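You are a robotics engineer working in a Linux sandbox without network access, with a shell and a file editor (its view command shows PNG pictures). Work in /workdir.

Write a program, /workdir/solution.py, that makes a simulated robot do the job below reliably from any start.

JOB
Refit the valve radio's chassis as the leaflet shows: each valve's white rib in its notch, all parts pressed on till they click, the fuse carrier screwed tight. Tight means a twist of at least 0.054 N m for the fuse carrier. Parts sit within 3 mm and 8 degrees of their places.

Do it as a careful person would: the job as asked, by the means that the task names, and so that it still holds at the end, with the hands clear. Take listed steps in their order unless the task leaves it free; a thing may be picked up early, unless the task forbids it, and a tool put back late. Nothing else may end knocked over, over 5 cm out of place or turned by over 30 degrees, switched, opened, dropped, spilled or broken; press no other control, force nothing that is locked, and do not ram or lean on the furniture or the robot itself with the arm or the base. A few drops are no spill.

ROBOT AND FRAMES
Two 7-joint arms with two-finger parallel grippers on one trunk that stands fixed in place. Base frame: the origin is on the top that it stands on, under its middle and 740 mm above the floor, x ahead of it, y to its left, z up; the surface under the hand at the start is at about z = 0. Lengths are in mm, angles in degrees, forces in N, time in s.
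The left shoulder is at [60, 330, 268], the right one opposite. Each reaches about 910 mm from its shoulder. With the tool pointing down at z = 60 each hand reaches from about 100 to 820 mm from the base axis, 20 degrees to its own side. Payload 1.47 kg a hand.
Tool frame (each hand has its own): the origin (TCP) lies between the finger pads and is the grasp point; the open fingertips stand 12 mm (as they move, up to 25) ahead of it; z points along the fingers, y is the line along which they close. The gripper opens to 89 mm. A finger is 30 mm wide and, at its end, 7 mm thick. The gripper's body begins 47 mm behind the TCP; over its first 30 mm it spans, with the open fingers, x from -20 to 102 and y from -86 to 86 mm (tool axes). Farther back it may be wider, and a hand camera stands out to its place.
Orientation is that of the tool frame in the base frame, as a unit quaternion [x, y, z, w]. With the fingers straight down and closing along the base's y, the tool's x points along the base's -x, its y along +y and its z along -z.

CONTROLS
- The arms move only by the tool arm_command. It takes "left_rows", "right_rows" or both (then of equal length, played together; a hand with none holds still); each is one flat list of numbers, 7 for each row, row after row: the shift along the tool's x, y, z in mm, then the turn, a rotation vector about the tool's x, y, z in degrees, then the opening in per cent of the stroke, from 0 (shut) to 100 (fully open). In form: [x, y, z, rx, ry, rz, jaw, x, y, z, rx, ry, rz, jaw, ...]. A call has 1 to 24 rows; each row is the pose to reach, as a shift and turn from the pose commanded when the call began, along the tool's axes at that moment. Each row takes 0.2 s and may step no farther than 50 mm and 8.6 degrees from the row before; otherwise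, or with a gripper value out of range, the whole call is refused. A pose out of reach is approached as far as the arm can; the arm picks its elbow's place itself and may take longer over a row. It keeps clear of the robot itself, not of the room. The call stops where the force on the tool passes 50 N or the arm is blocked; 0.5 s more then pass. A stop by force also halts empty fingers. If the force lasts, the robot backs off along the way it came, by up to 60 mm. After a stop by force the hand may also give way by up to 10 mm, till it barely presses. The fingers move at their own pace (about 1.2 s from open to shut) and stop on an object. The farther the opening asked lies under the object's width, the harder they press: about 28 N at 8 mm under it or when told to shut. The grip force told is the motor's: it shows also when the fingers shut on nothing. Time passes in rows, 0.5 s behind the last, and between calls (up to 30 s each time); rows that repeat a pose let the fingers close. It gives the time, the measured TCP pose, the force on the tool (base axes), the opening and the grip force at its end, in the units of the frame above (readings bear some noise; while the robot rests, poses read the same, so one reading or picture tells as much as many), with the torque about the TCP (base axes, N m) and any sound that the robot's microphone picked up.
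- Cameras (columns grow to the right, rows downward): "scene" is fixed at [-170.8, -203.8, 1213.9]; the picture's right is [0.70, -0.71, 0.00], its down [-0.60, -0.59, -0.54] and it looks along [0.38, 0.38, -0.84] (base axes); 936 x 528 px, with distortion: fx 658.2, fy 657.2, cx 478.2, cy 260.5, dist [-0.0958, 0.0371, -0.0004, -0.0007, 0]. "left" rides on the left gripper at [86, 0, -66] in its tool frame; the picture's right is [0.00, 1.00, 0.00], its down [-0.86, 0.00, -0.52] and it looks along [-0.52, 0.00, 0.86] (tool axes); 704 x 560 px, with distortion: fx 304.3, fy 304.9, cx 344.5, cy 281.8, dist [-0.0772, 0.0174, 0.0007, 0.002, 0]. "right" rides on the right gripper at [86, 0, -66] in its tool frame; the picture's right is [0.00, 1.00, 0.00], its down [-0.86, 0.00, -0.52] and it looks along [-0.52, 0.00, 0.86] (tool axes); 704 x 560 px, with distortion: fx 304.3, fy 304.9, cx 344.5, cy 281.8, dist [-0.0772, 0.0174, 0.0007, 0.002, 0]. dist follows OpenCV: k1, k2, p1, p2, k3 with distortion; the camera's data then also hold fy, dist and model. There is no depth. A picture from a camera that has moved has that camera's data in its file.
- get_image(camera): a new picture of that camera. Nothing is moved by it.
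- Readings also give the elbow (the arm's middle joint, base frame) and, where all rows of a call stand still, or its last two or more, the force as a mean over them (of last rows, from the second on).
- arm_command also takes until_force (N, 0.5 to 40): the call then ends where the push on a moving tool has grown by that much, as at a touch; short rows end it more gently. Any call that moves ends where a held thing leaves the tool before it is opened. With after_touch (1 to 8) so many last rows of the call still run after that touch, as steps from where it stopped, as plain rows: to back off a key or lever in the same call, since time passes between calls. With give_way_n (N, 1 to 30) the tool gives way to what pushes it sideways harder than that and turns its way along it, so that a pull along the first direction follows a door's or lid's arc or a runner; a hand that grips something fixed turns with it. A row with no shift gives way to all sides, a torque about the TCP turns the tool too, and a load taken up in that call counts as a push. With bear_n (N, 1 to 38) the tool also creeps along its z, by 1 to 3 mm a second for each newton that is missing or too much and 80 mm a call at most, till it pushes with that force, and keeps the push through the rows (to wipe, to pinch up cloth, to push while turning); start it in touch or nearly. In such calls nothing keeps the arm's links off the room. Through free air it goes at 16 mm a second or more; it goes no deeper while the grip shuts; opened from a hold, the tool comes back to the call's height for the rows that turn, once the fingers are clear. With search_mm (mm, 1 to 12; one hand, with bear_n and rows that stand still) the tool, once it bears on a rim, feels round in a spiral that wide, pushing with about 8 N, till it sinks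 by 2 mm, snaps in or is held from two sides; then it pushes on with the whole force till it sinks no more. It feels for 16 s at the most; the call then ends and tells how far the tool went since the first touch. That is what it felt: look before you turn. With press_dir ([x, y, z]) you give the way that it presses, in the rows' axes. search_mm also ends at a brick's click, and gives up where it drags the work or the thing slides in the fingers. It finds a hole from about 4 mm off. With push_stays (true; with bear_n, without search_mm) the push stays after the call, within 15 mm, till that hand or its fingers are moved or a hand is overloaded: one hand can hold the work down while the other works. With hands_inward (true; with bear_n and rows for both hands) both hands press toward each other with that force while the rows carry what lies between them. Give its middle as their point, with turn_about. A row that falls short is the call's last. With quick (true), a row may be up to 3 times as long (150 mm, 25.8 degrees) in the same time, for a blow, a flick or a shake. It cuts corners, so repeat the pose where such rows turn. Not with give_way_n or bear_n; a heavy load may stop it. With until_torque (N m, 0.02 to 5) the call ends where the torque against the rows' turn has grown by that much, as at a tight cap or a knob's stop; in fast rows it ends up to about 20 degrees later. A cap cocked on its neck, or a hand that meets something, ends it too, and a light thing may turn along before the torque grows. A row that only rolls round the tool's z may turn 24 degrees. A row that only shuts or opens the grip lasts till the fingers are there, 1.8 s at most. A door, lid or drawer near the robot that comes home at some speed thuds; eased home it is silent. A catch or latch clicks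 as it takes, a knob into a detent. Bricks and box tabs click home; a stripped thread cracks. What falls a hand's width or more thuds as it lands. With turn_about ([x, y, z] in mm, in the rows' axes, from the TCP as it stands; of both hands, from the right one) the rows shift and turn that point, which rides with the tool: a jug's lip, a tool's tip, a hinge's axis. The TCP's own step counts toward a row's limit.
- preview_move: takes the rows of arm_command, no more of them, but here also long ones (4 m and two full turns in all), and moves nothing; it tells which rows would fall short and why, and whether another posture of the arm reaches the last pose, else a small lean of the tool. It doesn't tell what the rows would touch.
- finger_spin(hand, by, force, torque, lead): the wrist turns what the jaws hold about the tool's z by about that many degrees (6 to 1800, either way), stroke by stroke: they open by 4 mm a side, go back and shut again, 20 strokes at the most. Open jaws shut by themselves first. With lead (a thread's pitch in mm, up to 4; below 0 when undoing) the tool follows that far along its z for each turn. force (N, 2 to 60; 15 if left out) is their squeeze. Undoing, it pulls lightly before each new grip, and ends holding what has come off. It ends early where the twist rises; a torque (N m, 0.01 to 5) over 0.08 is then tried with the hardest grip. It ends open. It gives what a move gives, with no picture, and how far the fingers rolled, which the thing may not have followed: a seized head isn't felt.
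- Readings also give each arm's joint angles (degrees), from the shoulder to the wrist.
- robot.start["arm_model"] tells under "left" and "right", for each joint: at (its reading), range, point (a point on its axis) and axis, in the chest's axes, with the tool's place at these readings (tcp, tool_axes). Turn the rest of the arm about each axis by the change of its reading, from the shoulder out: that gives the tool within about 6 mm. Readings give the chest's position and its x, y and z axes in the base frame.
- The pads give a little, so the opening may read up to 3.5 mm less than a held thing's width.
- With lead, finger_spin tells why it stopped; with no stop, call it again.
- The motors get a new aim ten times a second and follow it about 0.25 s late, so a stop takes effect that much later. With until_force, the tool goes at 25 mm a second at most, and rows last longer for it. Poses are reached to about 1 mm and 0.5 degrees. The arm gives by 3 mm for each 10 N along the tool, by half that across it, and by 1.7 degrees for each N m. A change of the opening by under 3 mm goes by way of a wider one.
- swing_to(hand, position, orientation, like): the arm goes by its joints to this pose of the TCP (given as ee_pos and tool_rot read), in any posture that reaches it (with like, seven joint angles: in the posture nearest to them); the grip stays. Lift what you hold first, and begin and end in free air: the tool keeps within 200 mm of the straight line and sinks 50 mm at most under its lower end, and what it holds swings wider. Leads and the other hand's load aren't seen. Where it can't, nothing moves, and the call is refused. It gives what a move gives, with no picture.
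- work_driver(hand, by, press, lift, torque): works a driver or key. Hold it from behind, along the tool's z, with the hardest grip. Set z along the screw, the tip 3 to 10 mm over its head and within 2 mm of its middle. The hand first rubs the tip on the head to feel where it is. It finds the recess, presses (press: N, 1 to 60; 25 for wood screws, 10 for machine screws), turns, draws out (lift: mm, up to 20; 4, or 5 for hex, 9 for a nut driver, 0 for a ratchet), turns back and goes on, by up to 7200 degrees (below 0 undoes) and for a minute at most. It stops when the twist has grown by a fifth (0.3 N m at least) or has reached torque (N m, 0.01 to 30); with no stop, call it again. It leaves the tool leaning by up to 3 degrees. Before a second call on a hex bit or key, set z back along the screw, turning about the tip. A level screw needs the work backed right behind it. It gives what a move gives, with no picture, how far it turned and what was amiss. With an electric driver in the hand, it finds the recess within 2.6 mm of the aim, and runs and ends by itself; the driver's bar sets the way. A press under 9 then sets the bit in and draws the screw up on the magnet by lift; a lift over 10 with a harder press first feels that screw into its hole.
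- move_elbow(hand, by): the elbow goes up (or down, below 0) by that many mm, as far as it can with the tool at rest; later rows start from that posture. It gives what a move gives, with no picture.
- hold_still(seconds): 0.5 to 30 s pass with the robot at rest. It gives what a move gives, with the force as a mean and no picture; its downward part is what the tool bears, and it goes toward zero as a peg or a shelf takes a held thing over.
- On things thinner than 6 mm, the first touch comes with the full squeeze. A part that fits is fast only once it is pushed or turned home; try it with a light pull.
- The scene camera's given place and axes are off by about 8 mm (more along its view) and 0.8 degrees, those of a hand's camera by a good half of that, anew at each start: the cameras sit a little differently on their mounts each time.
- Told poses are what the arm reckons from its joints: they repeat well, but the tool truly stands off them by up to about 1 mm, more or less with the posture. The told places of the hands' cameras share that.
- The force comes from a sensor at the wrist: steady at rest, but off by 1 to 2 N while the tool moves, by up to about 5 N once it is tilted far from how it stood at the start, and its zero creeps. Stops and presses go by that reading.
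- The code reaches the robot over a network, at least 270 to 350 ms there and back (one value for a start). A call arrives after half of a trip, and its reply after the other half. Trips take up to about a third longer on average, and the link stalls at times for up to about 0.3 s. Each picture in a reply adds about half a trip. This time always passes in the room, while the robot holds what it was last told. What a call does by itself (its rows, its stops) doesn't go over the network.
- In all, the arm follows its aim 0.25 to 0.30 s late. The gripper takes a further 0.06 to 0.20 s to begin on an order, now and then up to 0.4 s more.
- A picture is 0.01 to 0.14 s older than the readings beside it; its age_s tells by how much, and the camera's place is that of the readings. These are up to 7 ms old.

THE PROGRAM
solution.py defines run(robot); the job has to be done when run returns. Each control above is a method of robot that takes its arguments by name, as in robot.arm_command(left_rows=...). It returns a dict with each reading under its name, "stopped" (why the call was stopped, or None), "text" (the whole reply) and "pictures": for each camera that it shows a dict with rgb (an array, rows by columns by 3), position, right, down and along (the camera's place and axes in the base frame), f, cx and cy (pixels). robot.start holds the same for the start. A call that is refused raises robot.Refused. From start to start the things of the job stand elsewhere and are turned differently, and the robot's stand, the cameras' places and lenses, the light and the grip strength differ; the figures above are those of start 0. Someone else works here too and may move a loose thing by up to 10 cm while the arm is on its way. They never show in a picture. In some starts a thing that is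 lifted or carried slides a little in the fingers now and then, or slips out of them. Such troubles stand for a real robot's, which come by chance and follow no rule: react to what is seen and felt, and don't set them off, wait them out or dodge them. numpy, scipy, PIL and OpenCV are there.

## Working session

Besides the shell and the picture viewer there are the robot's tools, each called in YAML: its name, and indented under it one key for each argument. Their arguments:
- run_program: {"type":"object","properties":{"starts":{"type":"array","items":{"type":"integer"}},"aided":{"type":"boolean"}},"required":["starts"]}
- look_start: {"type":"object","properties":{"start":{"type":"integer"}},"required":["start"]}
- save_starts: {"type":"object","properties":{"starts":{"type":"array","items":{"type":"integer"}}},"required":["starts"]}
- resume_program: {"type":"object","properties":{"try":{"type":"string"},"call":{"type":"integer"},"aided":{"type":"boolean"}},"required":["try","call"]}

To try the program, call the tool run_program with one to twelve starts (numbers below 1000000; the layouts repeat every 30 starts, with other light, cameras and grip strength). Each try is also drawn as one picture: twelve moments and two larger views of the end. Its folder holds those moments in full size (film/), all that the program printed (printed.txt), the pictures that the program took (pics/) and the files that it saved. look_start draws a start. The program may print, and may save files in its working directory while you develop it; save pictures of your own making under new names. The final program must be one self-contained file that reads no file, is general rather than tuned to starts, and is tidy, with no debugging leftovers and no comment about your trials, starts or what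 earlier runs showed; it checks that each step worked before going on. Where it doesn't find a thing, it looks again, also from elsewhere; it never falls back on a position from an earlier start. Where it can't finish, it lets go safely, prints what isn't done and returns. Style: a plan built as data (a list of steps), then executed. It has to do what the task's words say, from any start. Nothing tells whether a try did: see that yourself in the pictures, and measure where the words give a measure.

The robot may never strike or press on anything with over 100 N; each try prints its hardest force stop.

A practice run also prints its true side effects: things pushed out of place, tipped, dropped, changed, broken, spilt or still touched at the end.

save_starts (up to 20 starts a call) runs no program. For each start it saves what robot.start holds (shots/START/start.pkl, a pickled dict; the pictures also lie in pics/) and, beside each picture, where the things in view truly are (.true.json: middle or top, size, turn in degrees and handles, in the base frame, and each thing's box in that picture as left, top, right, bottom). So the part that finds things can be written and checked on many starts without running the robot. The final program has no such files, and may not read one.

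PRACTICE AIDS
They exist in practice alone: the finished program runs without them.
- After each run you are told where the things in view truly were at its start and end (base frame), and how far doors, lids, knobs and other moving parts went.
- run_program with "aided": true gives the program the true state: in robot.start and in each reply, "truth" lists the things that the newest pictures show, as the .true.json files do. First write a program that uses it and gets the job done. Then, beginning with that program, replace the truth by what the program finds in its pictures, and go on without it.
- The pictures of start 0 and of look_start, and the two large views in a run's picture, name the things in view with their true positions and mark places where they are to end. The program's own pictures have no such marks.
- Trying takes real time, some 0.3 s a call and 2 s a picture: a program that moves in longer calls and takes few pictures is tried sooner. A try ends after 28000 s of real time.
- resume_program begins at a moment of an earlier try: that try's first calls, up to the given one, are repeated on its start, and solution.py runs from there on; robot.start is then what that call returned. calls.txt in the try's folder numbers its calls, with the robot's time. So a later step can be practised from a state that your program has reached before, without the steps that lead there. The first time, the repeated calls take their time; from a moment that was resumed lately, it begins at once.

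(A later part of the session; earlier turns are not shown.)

View /workdir/pics/sheet1.png

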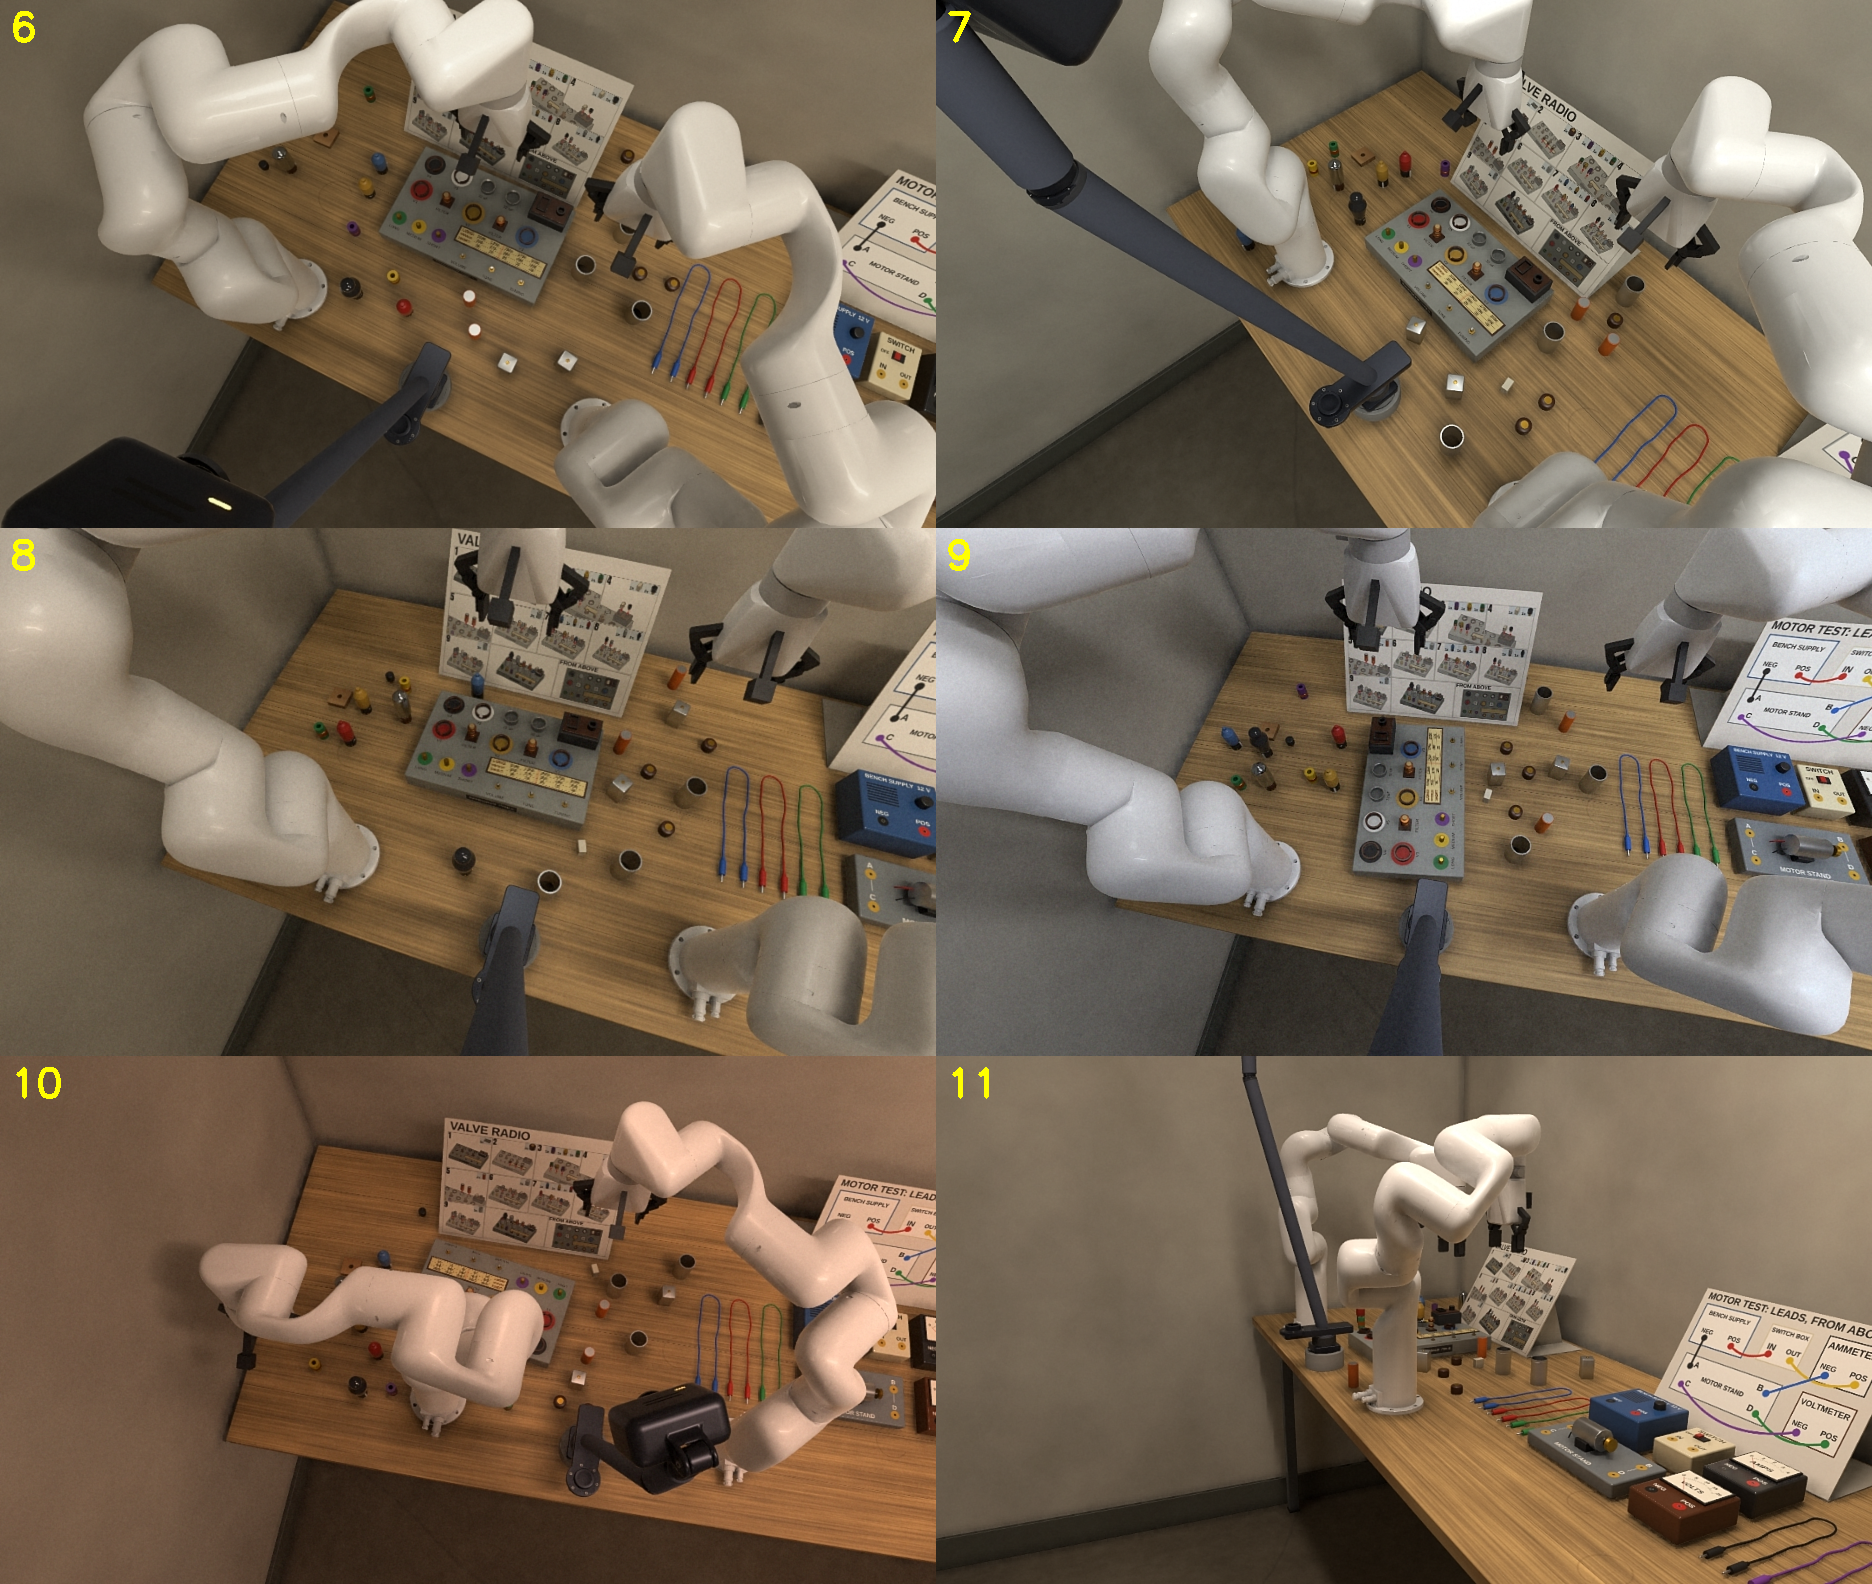

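View /workdir/pics/sheet2.png

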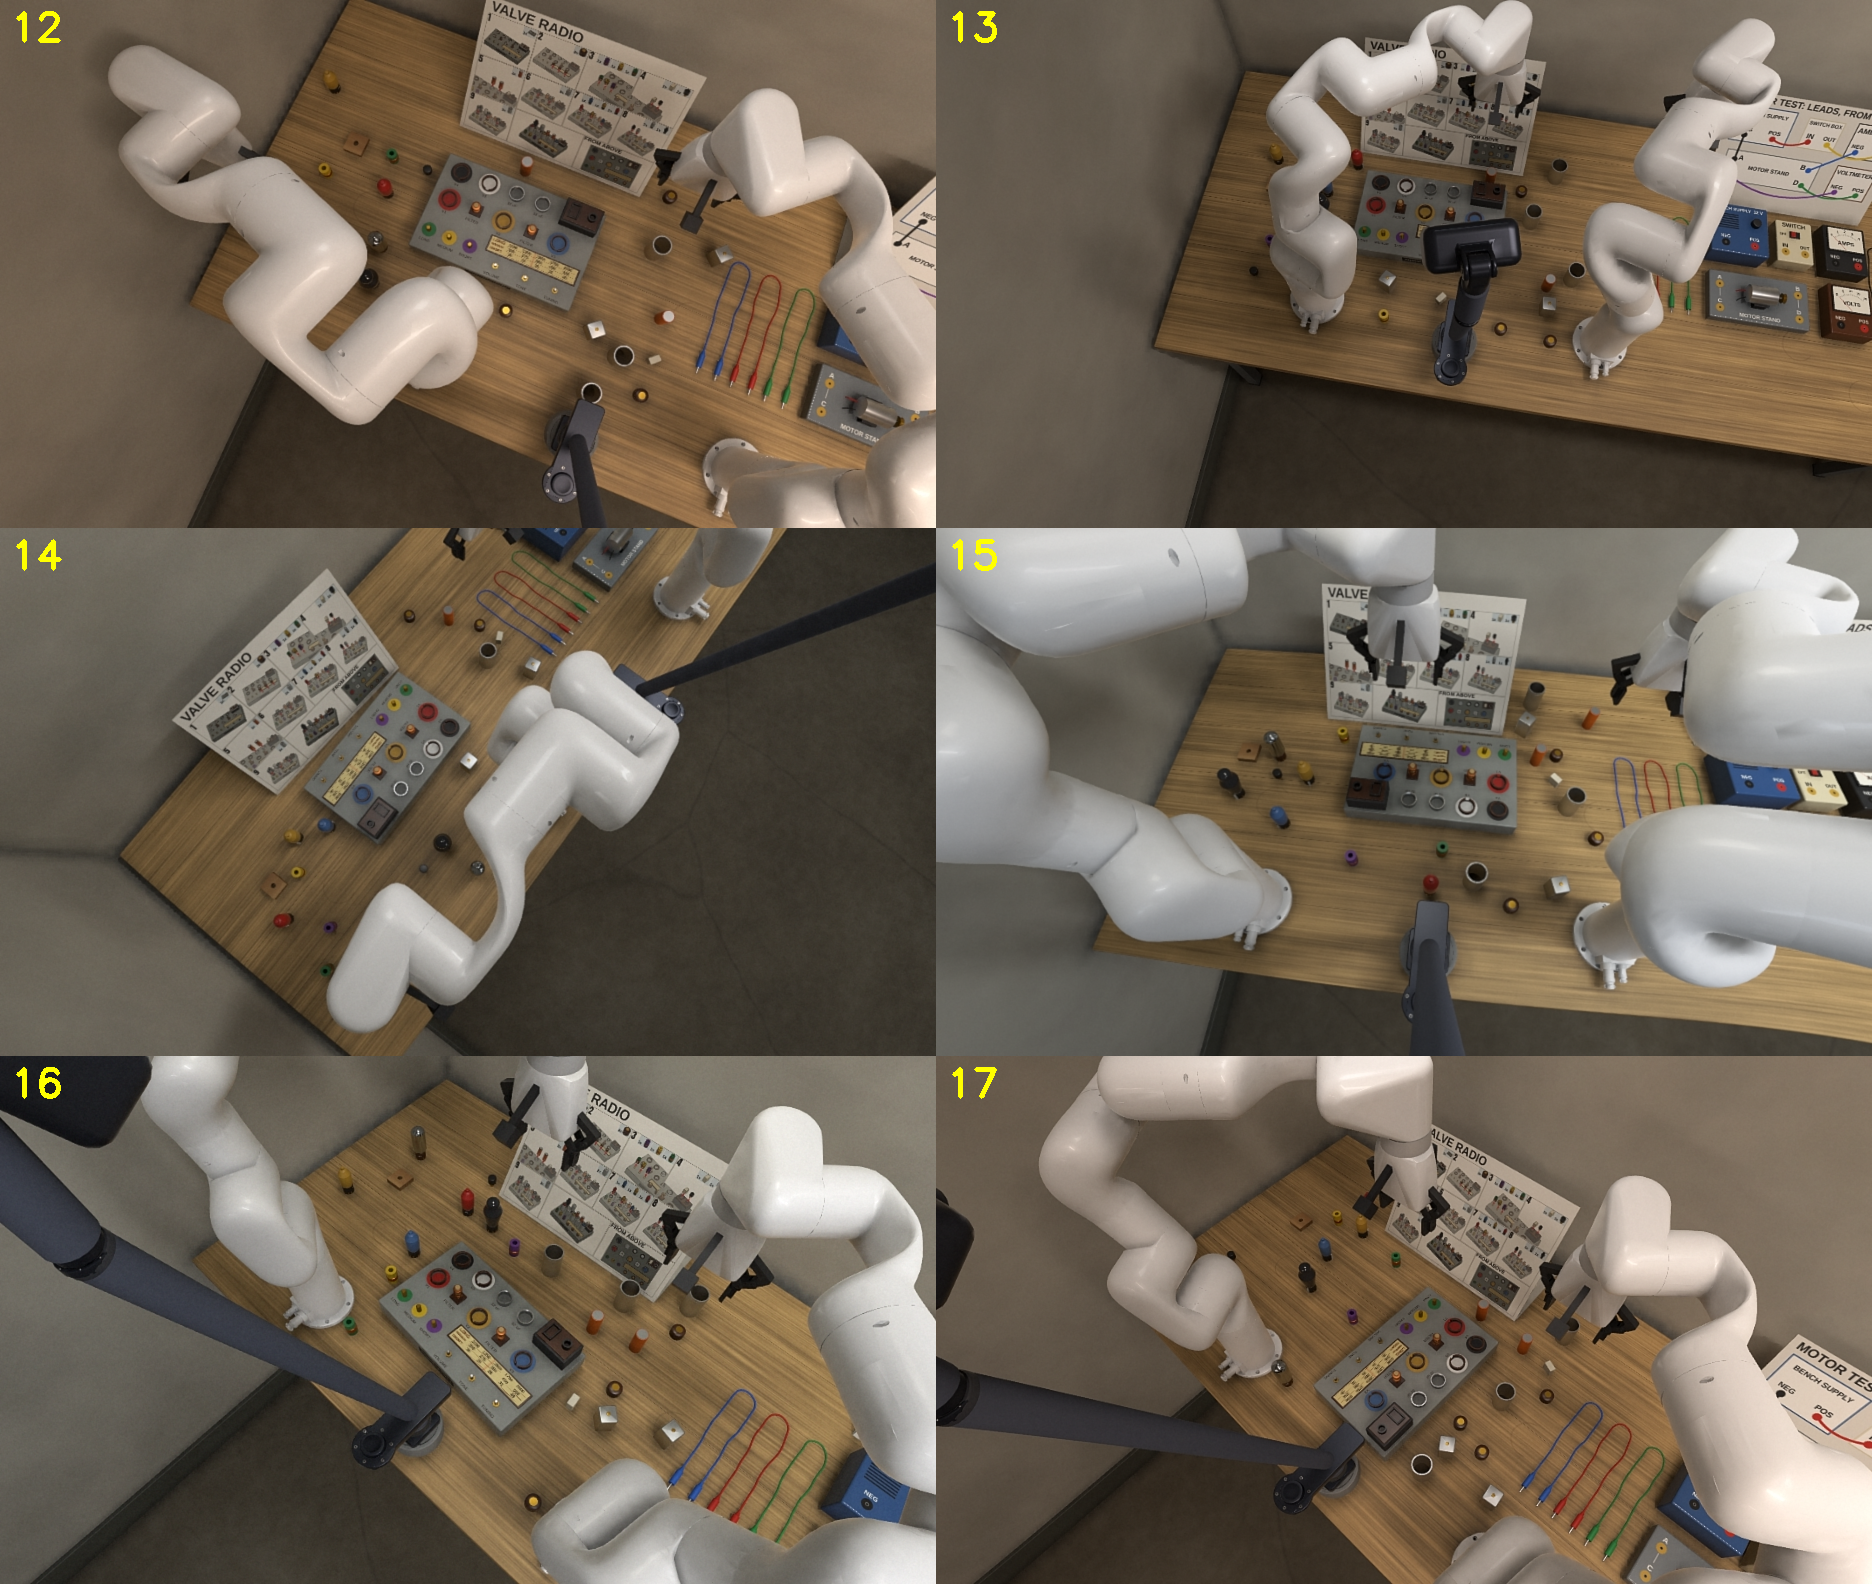

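```bash
mkdir -p /workdir/dev; cd /workdir; cat > dev/lib0.py <<'E'
import numpy as np, cv2, pickle, math
from scipy.spatial.transform import Rotation as Rot
DOWN=np.diag([-1.,1,-1])
def rz(a): return Rot.from_euler('z',a,degrees=True).as_matrix()
def ry(a): return Rot.from_euler('y',a,degrees=True).as_matrix()
def rx(a): return Rot.from_euler('x',a,degrees=True).as_matrix()
class B:
    def __init__(s,robot):
        s.r=robot; s.last=robot.start; s.jaw={'left':100,'right':100}; s.n=0
        s.cmd={h:s.pose(h) for h in s.jaw}
    def pose(s,h): return np.array(s.last[h+'_ee_pos'],float),Rot.from_quat(s.last[h+'_tool_rot']).as_matrix()
    def go(s,h,p,R=None,jaw=None,step=40,astep=8,hold=0,**kw):
        p=np.array(p,float)
        if jaw is not None: s.jaw[h]=jaw
        while True:
            p0,R0=s.cmd[h]
            if R is None: R=R0
            d=R0.T@(p-p0); rv=Rot.from_matrix(R0.T@R).as_rotvec(degrees=True)
            n=max(1,int(np.ceil(max(np.linalg.norm(d)/step,np.linalg.norm(rv)/astep))))
            m=min(n,24-hold); rows=[]
            for i in list(range(1,m+1))+[m]*hold: rows+=[*(d*i/n),*(rv*i/n),s.jaw[h]]
            s.last=s.r.arm_command(**{h+'_rows':[float(x) for x in rows]},**kw)
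            s.cmd[h]=(p0+R0@d*m/n,R0@Rot.from_rotvec(rv*m/n,degrees=True).as_matrix())
            if s.last['stopped'] or np.linalg.norm(s.pose(h)[0]-s.cmd[h][0])>8:
                print('STOP',s.last['text']); s.cmd[h]=s.pose(h); break
            if m==n: break
        return s.last
    def shot(s,h,name):
        r=s.r.get_image(camera=h); pic=r['pictures'][h]
        pic=dict(pic); pic['tcp']=s.pose(h) if h!='scene' else None; pic['truth']=r.get('truth')
        pickle.dump(pic,open(name+'.pkl','wb'))
        cv2.imwrite(name+'.png',pic['rgb'][:,:,::-1])
        return r
    def camto(s,h,c,R,**kw):
        return s.go(h,np.array(c)-R@np.array([86,0,-66.]),R,**kw)
E
cat > dev/e1.py <<'E'
def run(robot):
    b=B(robot)
    print(robot.start.get('truth'))
    r=b.go('right',[400,-330,380])
    print(r['text']); print(r.keys(), r['pictures'].keys())
    b.camto('left',[300,100,400],ry(-10)@DOWN); r=b.shot('left','a0'); print(r['text'], r.keys())
    R=ry(-15)@DOWN
    for k,(y,x,z) in enumerate([(100,380,330),(200,420,320),(0,420,320),(200,400,260),(0,400,260),(100,380,220),(0,380,220),(200,380,220)]):
        b.camto('left',[x,y,z],R); b.shot('left','l%d'%k)
    print(b.last['text'])
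E
cat dev/lib0.py dev/e1.py > solution.py
python3 - <<'E'
import pickle,numpy as np,cv2
d=pickle.load(open('/workdir/shots/8/start.pkl','rb'))
cv2.imwrite('/workdir/pics/t.png',np.hstack([d['pictures'][k]['rgb'][:,:,::-1] for k in ('left','right')]))
print({k:v for k,v in d['pictures']['left'].items() if k!='rgb'})
E
```

```text
{'position': array([288.9, 107.8, 412.8]), 'right': array([-1.e-03,  1.e+00,  6.e-04]), 'down': array([8.549e-01, 6.000e-04, 5.189e-01]), 'along': array([ 0.5189,  0.001 , -0.8549]), 'f': 304.3, 'cx': 344.5, 'cy': 281.8, 'fy': 304.9, 'dist': array([-0.0772,  0.0174,  0.0007,  0.002 ,  0.    ]), 'model': 'radial', 'age_s': 0.12}
```

View /workdir/pics/t.png

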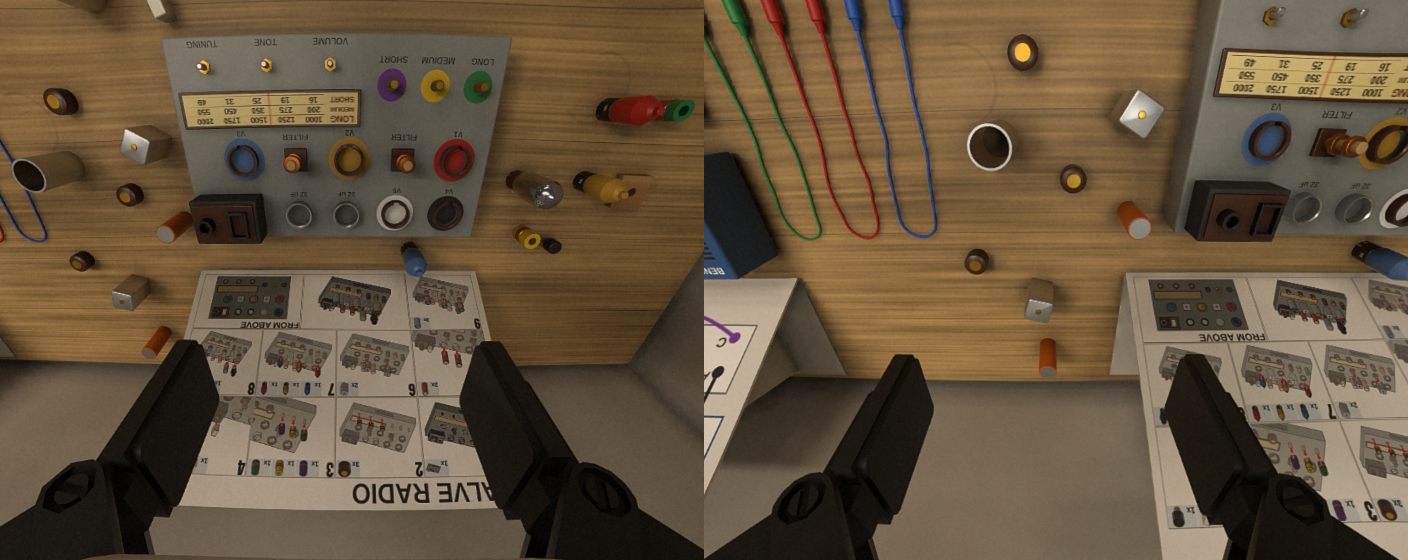

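```bash
cd /workdir; cat > dev/e1.py <<'E'
def run(robot):
    b=B(robot)
    print(robot.start.get('truth'))
    r=b.go('right',[400,-330,380])
    print(r['text']); print(r.keys(), r['pictures'].keys())
    b.camto('left',[300,100,400],ry(-10)@DOWN); r=b.shot('left','a0'); print(r['text'], r.keys())
    R=ry(-30)@DOWN
    for k,(y,x,z) in enumerate([(100,380,300),(200,460,290),(100,460,290),(0,460,290),(0,435,210),(100,435,210),(200,435,210),(200,415,150),(100,415,150),(0,415,150)]):
        b.camto('left',[x,y,z],R); b.shot('left','l%d'%k)
    b.camto('left',[380,100,330],R)
    print(b.last['text'])
E
cat dev/lib0.py dev/e1.py > solution.py
```

```text
(no output)
```

run_program:
  starts: [8]
  aided: true

```text
start 8: the program ran to its end; ended at 25 s after 24 calls; force stops 0; side effects: none; picture: runs/004_start8/film.png
truly, at the start (base frame, mm): radio chassis middle [340.0, 100.0, 48.0], turned -90.0 degrees; red valve middle [293.0, 430.0, 38.0], turned 174.0 degrees; screening can middle [359.0, -261.0, 32.0], turned -98.0 degrees; gold valve middle [379.0, 432.0, 38.0], turned 170.0 degrees; screening can middle [182.0, -162.0, 32.0], turned 18.0 degrees; blue valve middle [484.0, 206.0, 38.0], turned -177.0 degrees; screening can middle [107.0, -38.0, 32.0], turned -116.0 degrees; square filter can middle [334.0, -128.0, 26.0], turned -30.0 degrees; square filter can middle [545.0, -222.0, 26.0], turned 165.0 degrees; black valve middle [102.0, 110.0, 48.0], turned 68.0 degrees; silver valve middle [381.0, 337.0, 46.0], turned 80.0 degrees; orange capacitor middle [437.0, -117.0, 29.0], turned -93.0 degrees; orange capacitor middle [644.0, -211.0, 29.0], turned 90.0 degrees; fuse carrier middle [468.0, 408.0, 14.0], turned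 -42.0 degrees; white voltage link middle [200.0, -83.0, 12.0], turned -73.0 degrees; green wave coil middle [292.0, 494.0, 18.0], turned 98.0 degrees
truly, at the end (base frame, mm): radio chassis middle [340.0, 100.0, 48.0], turned -90.0 degrees; red valve middle [293.0, 430.0, 38.0], turned 174.0 degrees; screening can middle [359.0, -261.0, 32.0], turned -98.0 degrees; gold valve middle [379.0, 432.0, 38.0], turned 170.0 degrees; screening can middle [182.0, -162.0, 32.0], turned 18.0 degrees; blue valve middle [484.0, 206.0, 38.0], turned -177.0 degrees; screening can middle [107.0, -38.0, 32.0], turned -116.0 degrees; square filter can middle [334.0, -128.0, 26.0], turned -30.0 degrees; square filter can middle [545.0, -222.0, 26.0], turned 165.0 degrees; black valve middle [102.0, 110.0, 48.0], turned 68.0 degrees; silver valve middle [381.0, 337.0, 46.0], turned 80.0 degrees; orange capacitor middle [437.0, -117.0, 29.0], turned -93.0 degrees; orange capacitor middle [644.0, -211.0, 29.0], turned 90.0 degrees; fuse carrier middle [468.0, 408.0, 14.0], turned -42.0 degrees; white voltage link middle [200.0, -83.0, 12.0], turned -73.0 degrees; green wave coil middle [292.0, 494.0, 18.0], turned 98.0 degrees
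tre': [468.0, 408.0, 14.0], 'size': [19.0, 19.0, 28.0], 'yaw': -42.0, 'tilt': 0, 'foot_top_z': [0.0, 28.0]}, {'name': 'white voltage link', 'centre': [200.0, -83.0, 12.0], 'size': [14.0, 24.0, 24.0], 'yaw': -73.0, 'tilt': 0, 'foot_top_z': [0.0, 24.0]}, {'name': 'green wave coil', 'centre': [292.0, 494.0, 18.0], 'size': [21.0, 21.0, 36.0], 'yaw': 98.0, 'tilt': 0, 'foot_top_z': [0.0, 36.0]}]
time: 1.6
left_ee_pos: [377.0, 108.7, 347.1]
left_tool_rot: [-0.001, 1.0, 0.001, 0.0]
left_wrist_force: [0.0, 0.1, 0.1]
left_moment: [-0.02, -0.01, 0.0]
left_opening: 88.8
left_finger_force: 0.0
left_joint angles: [60.3, -19.2, -20.9, 115.3, -6.9, 82.8, -138.5]
left_elbow: [52.0, 383.1, 560.9]
right_ee_pos: [399.6, -329.4, 380.0]
right_tool_rot: [0.0, 1.0, 0.002, 0.002]
right_wrist_force: [0.1, 0.1, 0.0]
right_moment: [-0.01, 0.03, 0.0]
right_opening: 88.8
right_finger_force: 0.1
right_joint angles: [69.5, -43.4, -43.0, 114.8, -28.3, 98.5, -149.2]
right_elbow: [33.1, -504.9, 506.8]
right joints allow a turn about the tool's z of: [360.0, -70.0]
chest position: [-0.1, 0.1, 268.0]
chest axes: [[1.0, -0.0001, 0.0], [0.0001, 1.0, 0.0], [0.0, 0.0, 1.0]]
head pan, tilt: [18.4, 63.9]
dict_keys(['stopped', 'text', 'time', 'left_ee_pos', 'left_tool_rot', 'left_wrist_force', 'left_moment', 'left_opening', 'left_finger_force', 'left_joint angles', 'left_elbow', 'right_ee_pos', 'right_tool_rot', 'right_wrist_force', 'right_moment', 'right_opening', 'right_finger_force', 'right_joint angles', 'right_elbow', "right joints allow a turn about the tool's z of", 'chest position', 'chest axes', 'head pan, tilt', 'truth', 'pictures']) dict_keys([])
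taken dict_keys(['stopped', 'text', 'taken', 'truth', 'pictures'])
time: 25.2
left_ee_pos: [486.6, 100.2, 316.2]
left_tool_rot: [-0.001, 0.965, -0.002, 0.26]
left_wrist_force: [-0.3, -0.2, 0.2]
left_moment: [0.05, -0.02, -0.02]
left_opening: 88.8
left_finger_force: 0.0
left_joint angles: [58.2, -18.2, -21.7, 128.7, -33.0, 47.3, -125.7]
left_elbow: [52.8, 379.0, 561.9]
right_ee_pos: [399.6, -329.6, 379.8]
right_tool_rot: [0.0, 1.0, 0.0, 0.0]
right_wrist_force: [0.0, 0.0, 0.1]
right_moment: [0.0, 0.0, -0.01]
right_opening: 88.8
right_finger_force: 0.0
right_joint angles: [70.4, -43.8, -43.3, 114.6, -28.7, 99.0, -148.7]
right_elbow: [34.9, -507.0, 506.1]
left joints allow a turn about the tool's z of: [50.0, -360.0]
chest position: [-0.1, 0.1, 268.0]
chest axes: [[1.0, 0.0001, 0.0], [-0.0001, 1.0, 0.0], [0.0, 0.0, 1.0]]
head pan, tilt: [18.4, 63.9]
```

```bash
cd /workdir; ls runs/004_start8 runs/004_start8/*/; cat runs/004_start8/calls.txt | head -30; python3 - <<'E'
import cv2,numpy as np,glob
d='/workdir/runs/004_start8/'
import os
f=lambda k:cv2.imread(glob.glob(d+'**/l%d.png'%k,recursive=True)[0])[::-1,::-1]
cv2.imwrite('/workdir/pics/t.png',cv2.resize(f(0),None,fx=2,fy=2,interpolation=cv2.INTER_CUBIC))
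cv2.imwrite('/workdir/pics/t2.png',np.vstack([np.hstack([f(k) for k in ks]) for ks in [(1,2,3),(6,5,4),(7,8,9)]]))
E
```

```text
runs/004_start8:
a0.pkl
a0.png
calls.txt
film
film.png
l0.pkl
l0.png
l1.pkl
l1.png
l2.pkl
l2.png
l3.pkl
l3.png
l4.pkl
l4.png
l5.pkl
l5.png
l6.pkl
l6.png
l7.pkl
l7.png
l8.pkl
l8.png
l9.pkl
l9.png
pics
printed.txt
solution.py

runs/004_start8/film/:
00_0s.png
01_0s.png
02_5s.png
03_5s.png
04_11s.png
05_11s.png
06_17s.png
07_17s.png
08_23s.png
09_23s.png
10_25s.png
11_25s.png

runs/004_start8/pics/:
000_left.json
000_left.png
000_right.json
000_right.png
000_scene.json
000_scene.png
003_left.json
003_left.png
005_left.json
005_left.png
008_left.json
008_left.png
010_left.json
010_left.png
013_left.json
013_left.png
015_left.json
015_left.png
017_left.json
017_left.png
020_left.json
020_left.png
022_left.json
022_left.png
024_left.json
024_left.png
027_left.json
027_left.png
1 1.6 s arm_command
2 2.8 s arm_command
3 3.1 s get_image
4 4.8 s arm_command
5 5.1 s get_image
6 7.0 s arm_command
7 7.3 s get_image
8 8.9 s arm_command
9 9.3 s get_image
10 11.0 s arm_command
11 11.3 s get_image
12 12.9 s arm_command
13 13.3 s get_image
14 14.9 s arm_command
15 15.3 s get_image
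16 16.9 s arm_command
17 17.2 s get_image
18 18.7 s arm_command
19 19.0 s get_image
20 20.6 s arm_command
21 21.0 s get_image
22 22.6 s arm_command
23 22.9 s get_image
24 25.2 s arm_command
```

View /workdir/pics/t.png

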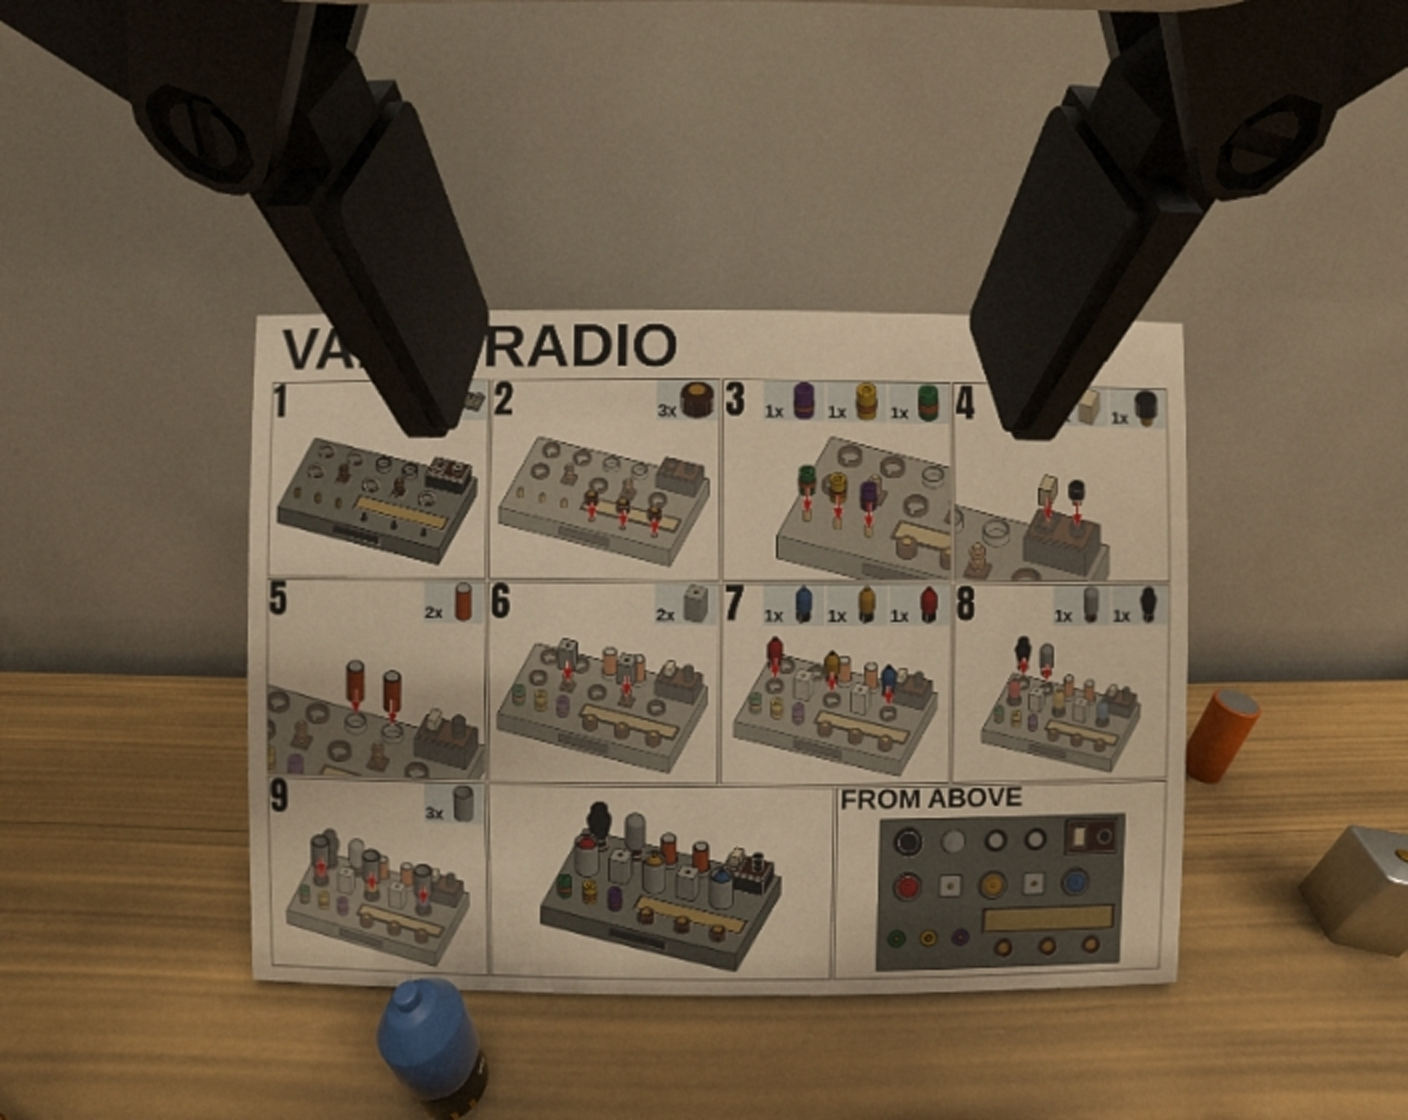

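View /workdir/pics/t2.png

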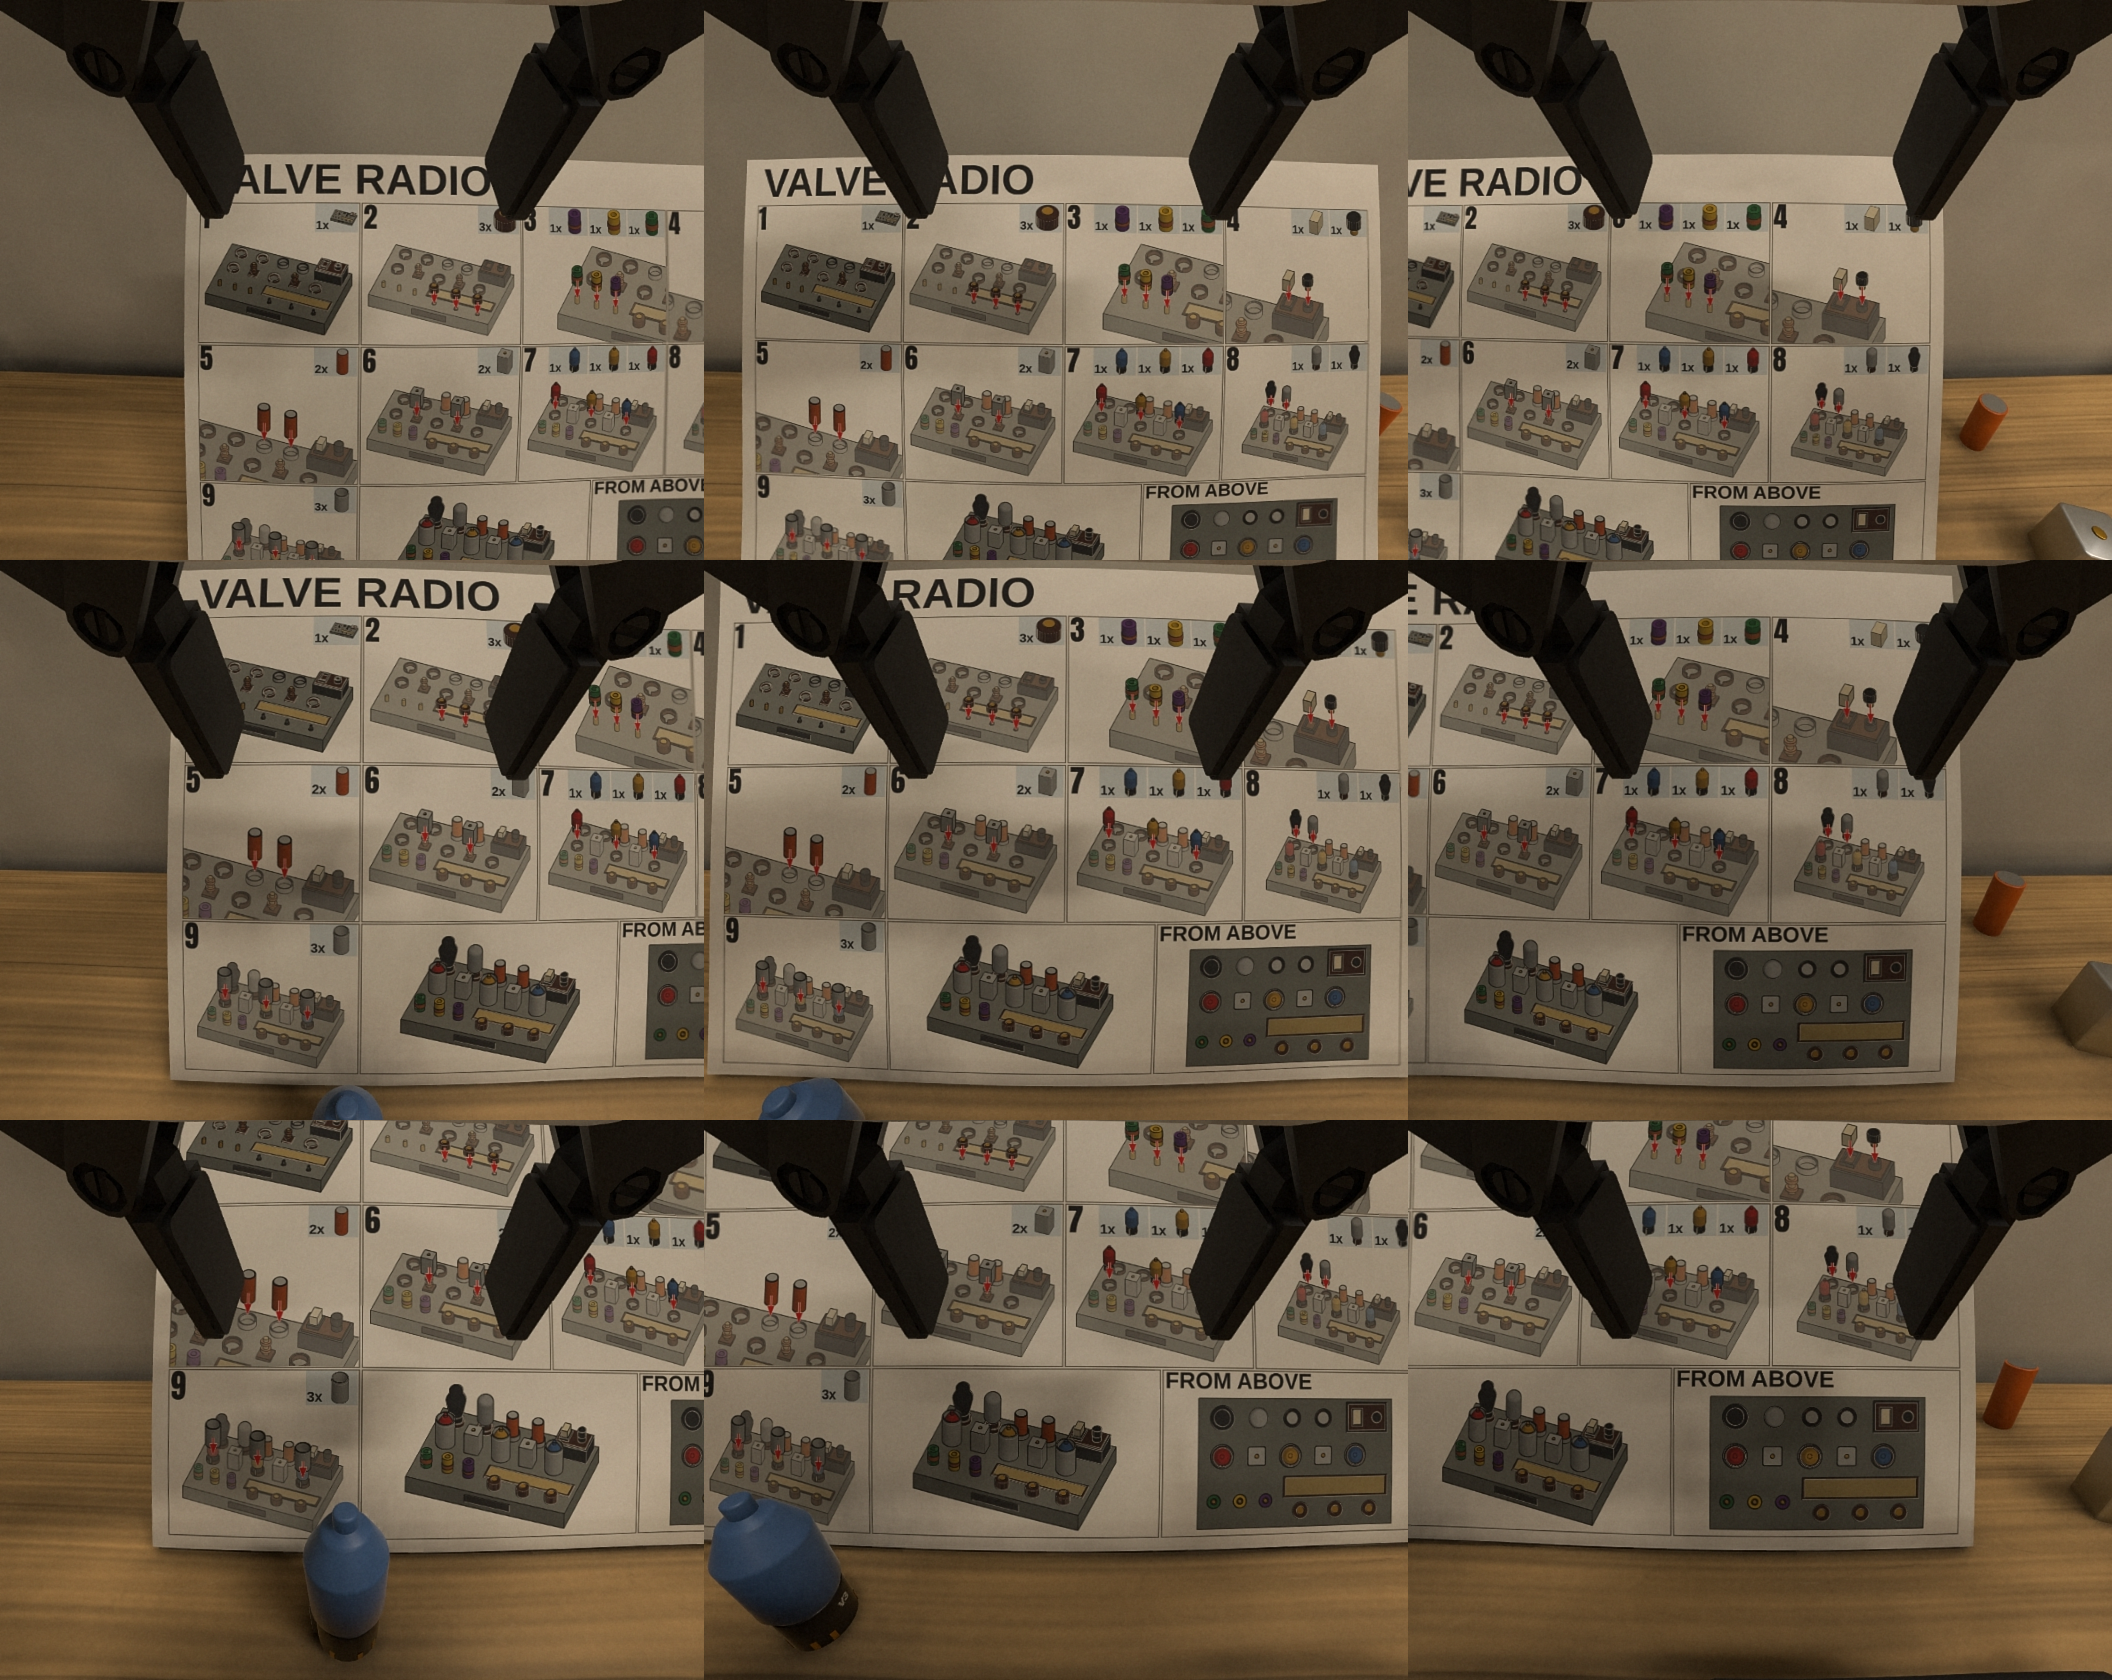

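```bash
cd /workdir; cat > dev/e2.py <<'E'
def run(robot):
    b=B(robot)
    r=b.go('right',[400,-400,380])
    k=0
    def look(t,dist,yaw,pitch,name):
        R=rz(yaw)@ry(pitch)@DOWN
        a=R@np.array([-0.5176,0,0.8556]); dn=R@np.array([-0.8556,0,-0.5176])
        v=a-0.25*dn; v/=np.linalg.norm(v)
        c=np.array(t)-v*dist
        r=b.camto('left',c,R); b.go('left',b.cmd['left'][0]); b.shot('left',name); print(name,b.last['left_ee_pos'],b.last['left_joint angles'])
    for (x,y) in [(340,100)]:
        for yaw,p in [(0,0),(0,15),(30,0),(60,10),(90,0),(-30,10),(-45,0)]:
            look([x,y,40],260,yaw,p,'c%02d'%k); k+=1
    for x in (270,340,410):
        for y in ((-20,60,140,220) if x!=340 else (220,140,60,-20)):
            look([x,y,45],150,0,12,'c%02d'%k); k+=1
    for x in (410,340,270):
        for y in ((-20,60,140,220) if x==340 else (220,140,60,-20)):
            look([x,y,45],150,90,-5,'c%02d'%k); k+=1
    b.go('left',[350,100,300],DOWN)
    for x in (270,340,410):
        for y in ((-20,100,220) if x!=340 else (220,100,-20)):
            look([x,y,45],170,0,-22,'c%02d'%k); k+=1
    b.go('left',[350,100,300],DOWN)
E
cat dev/lib0.py dev/e2.py > solution.py
```

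```text
(no output)
```

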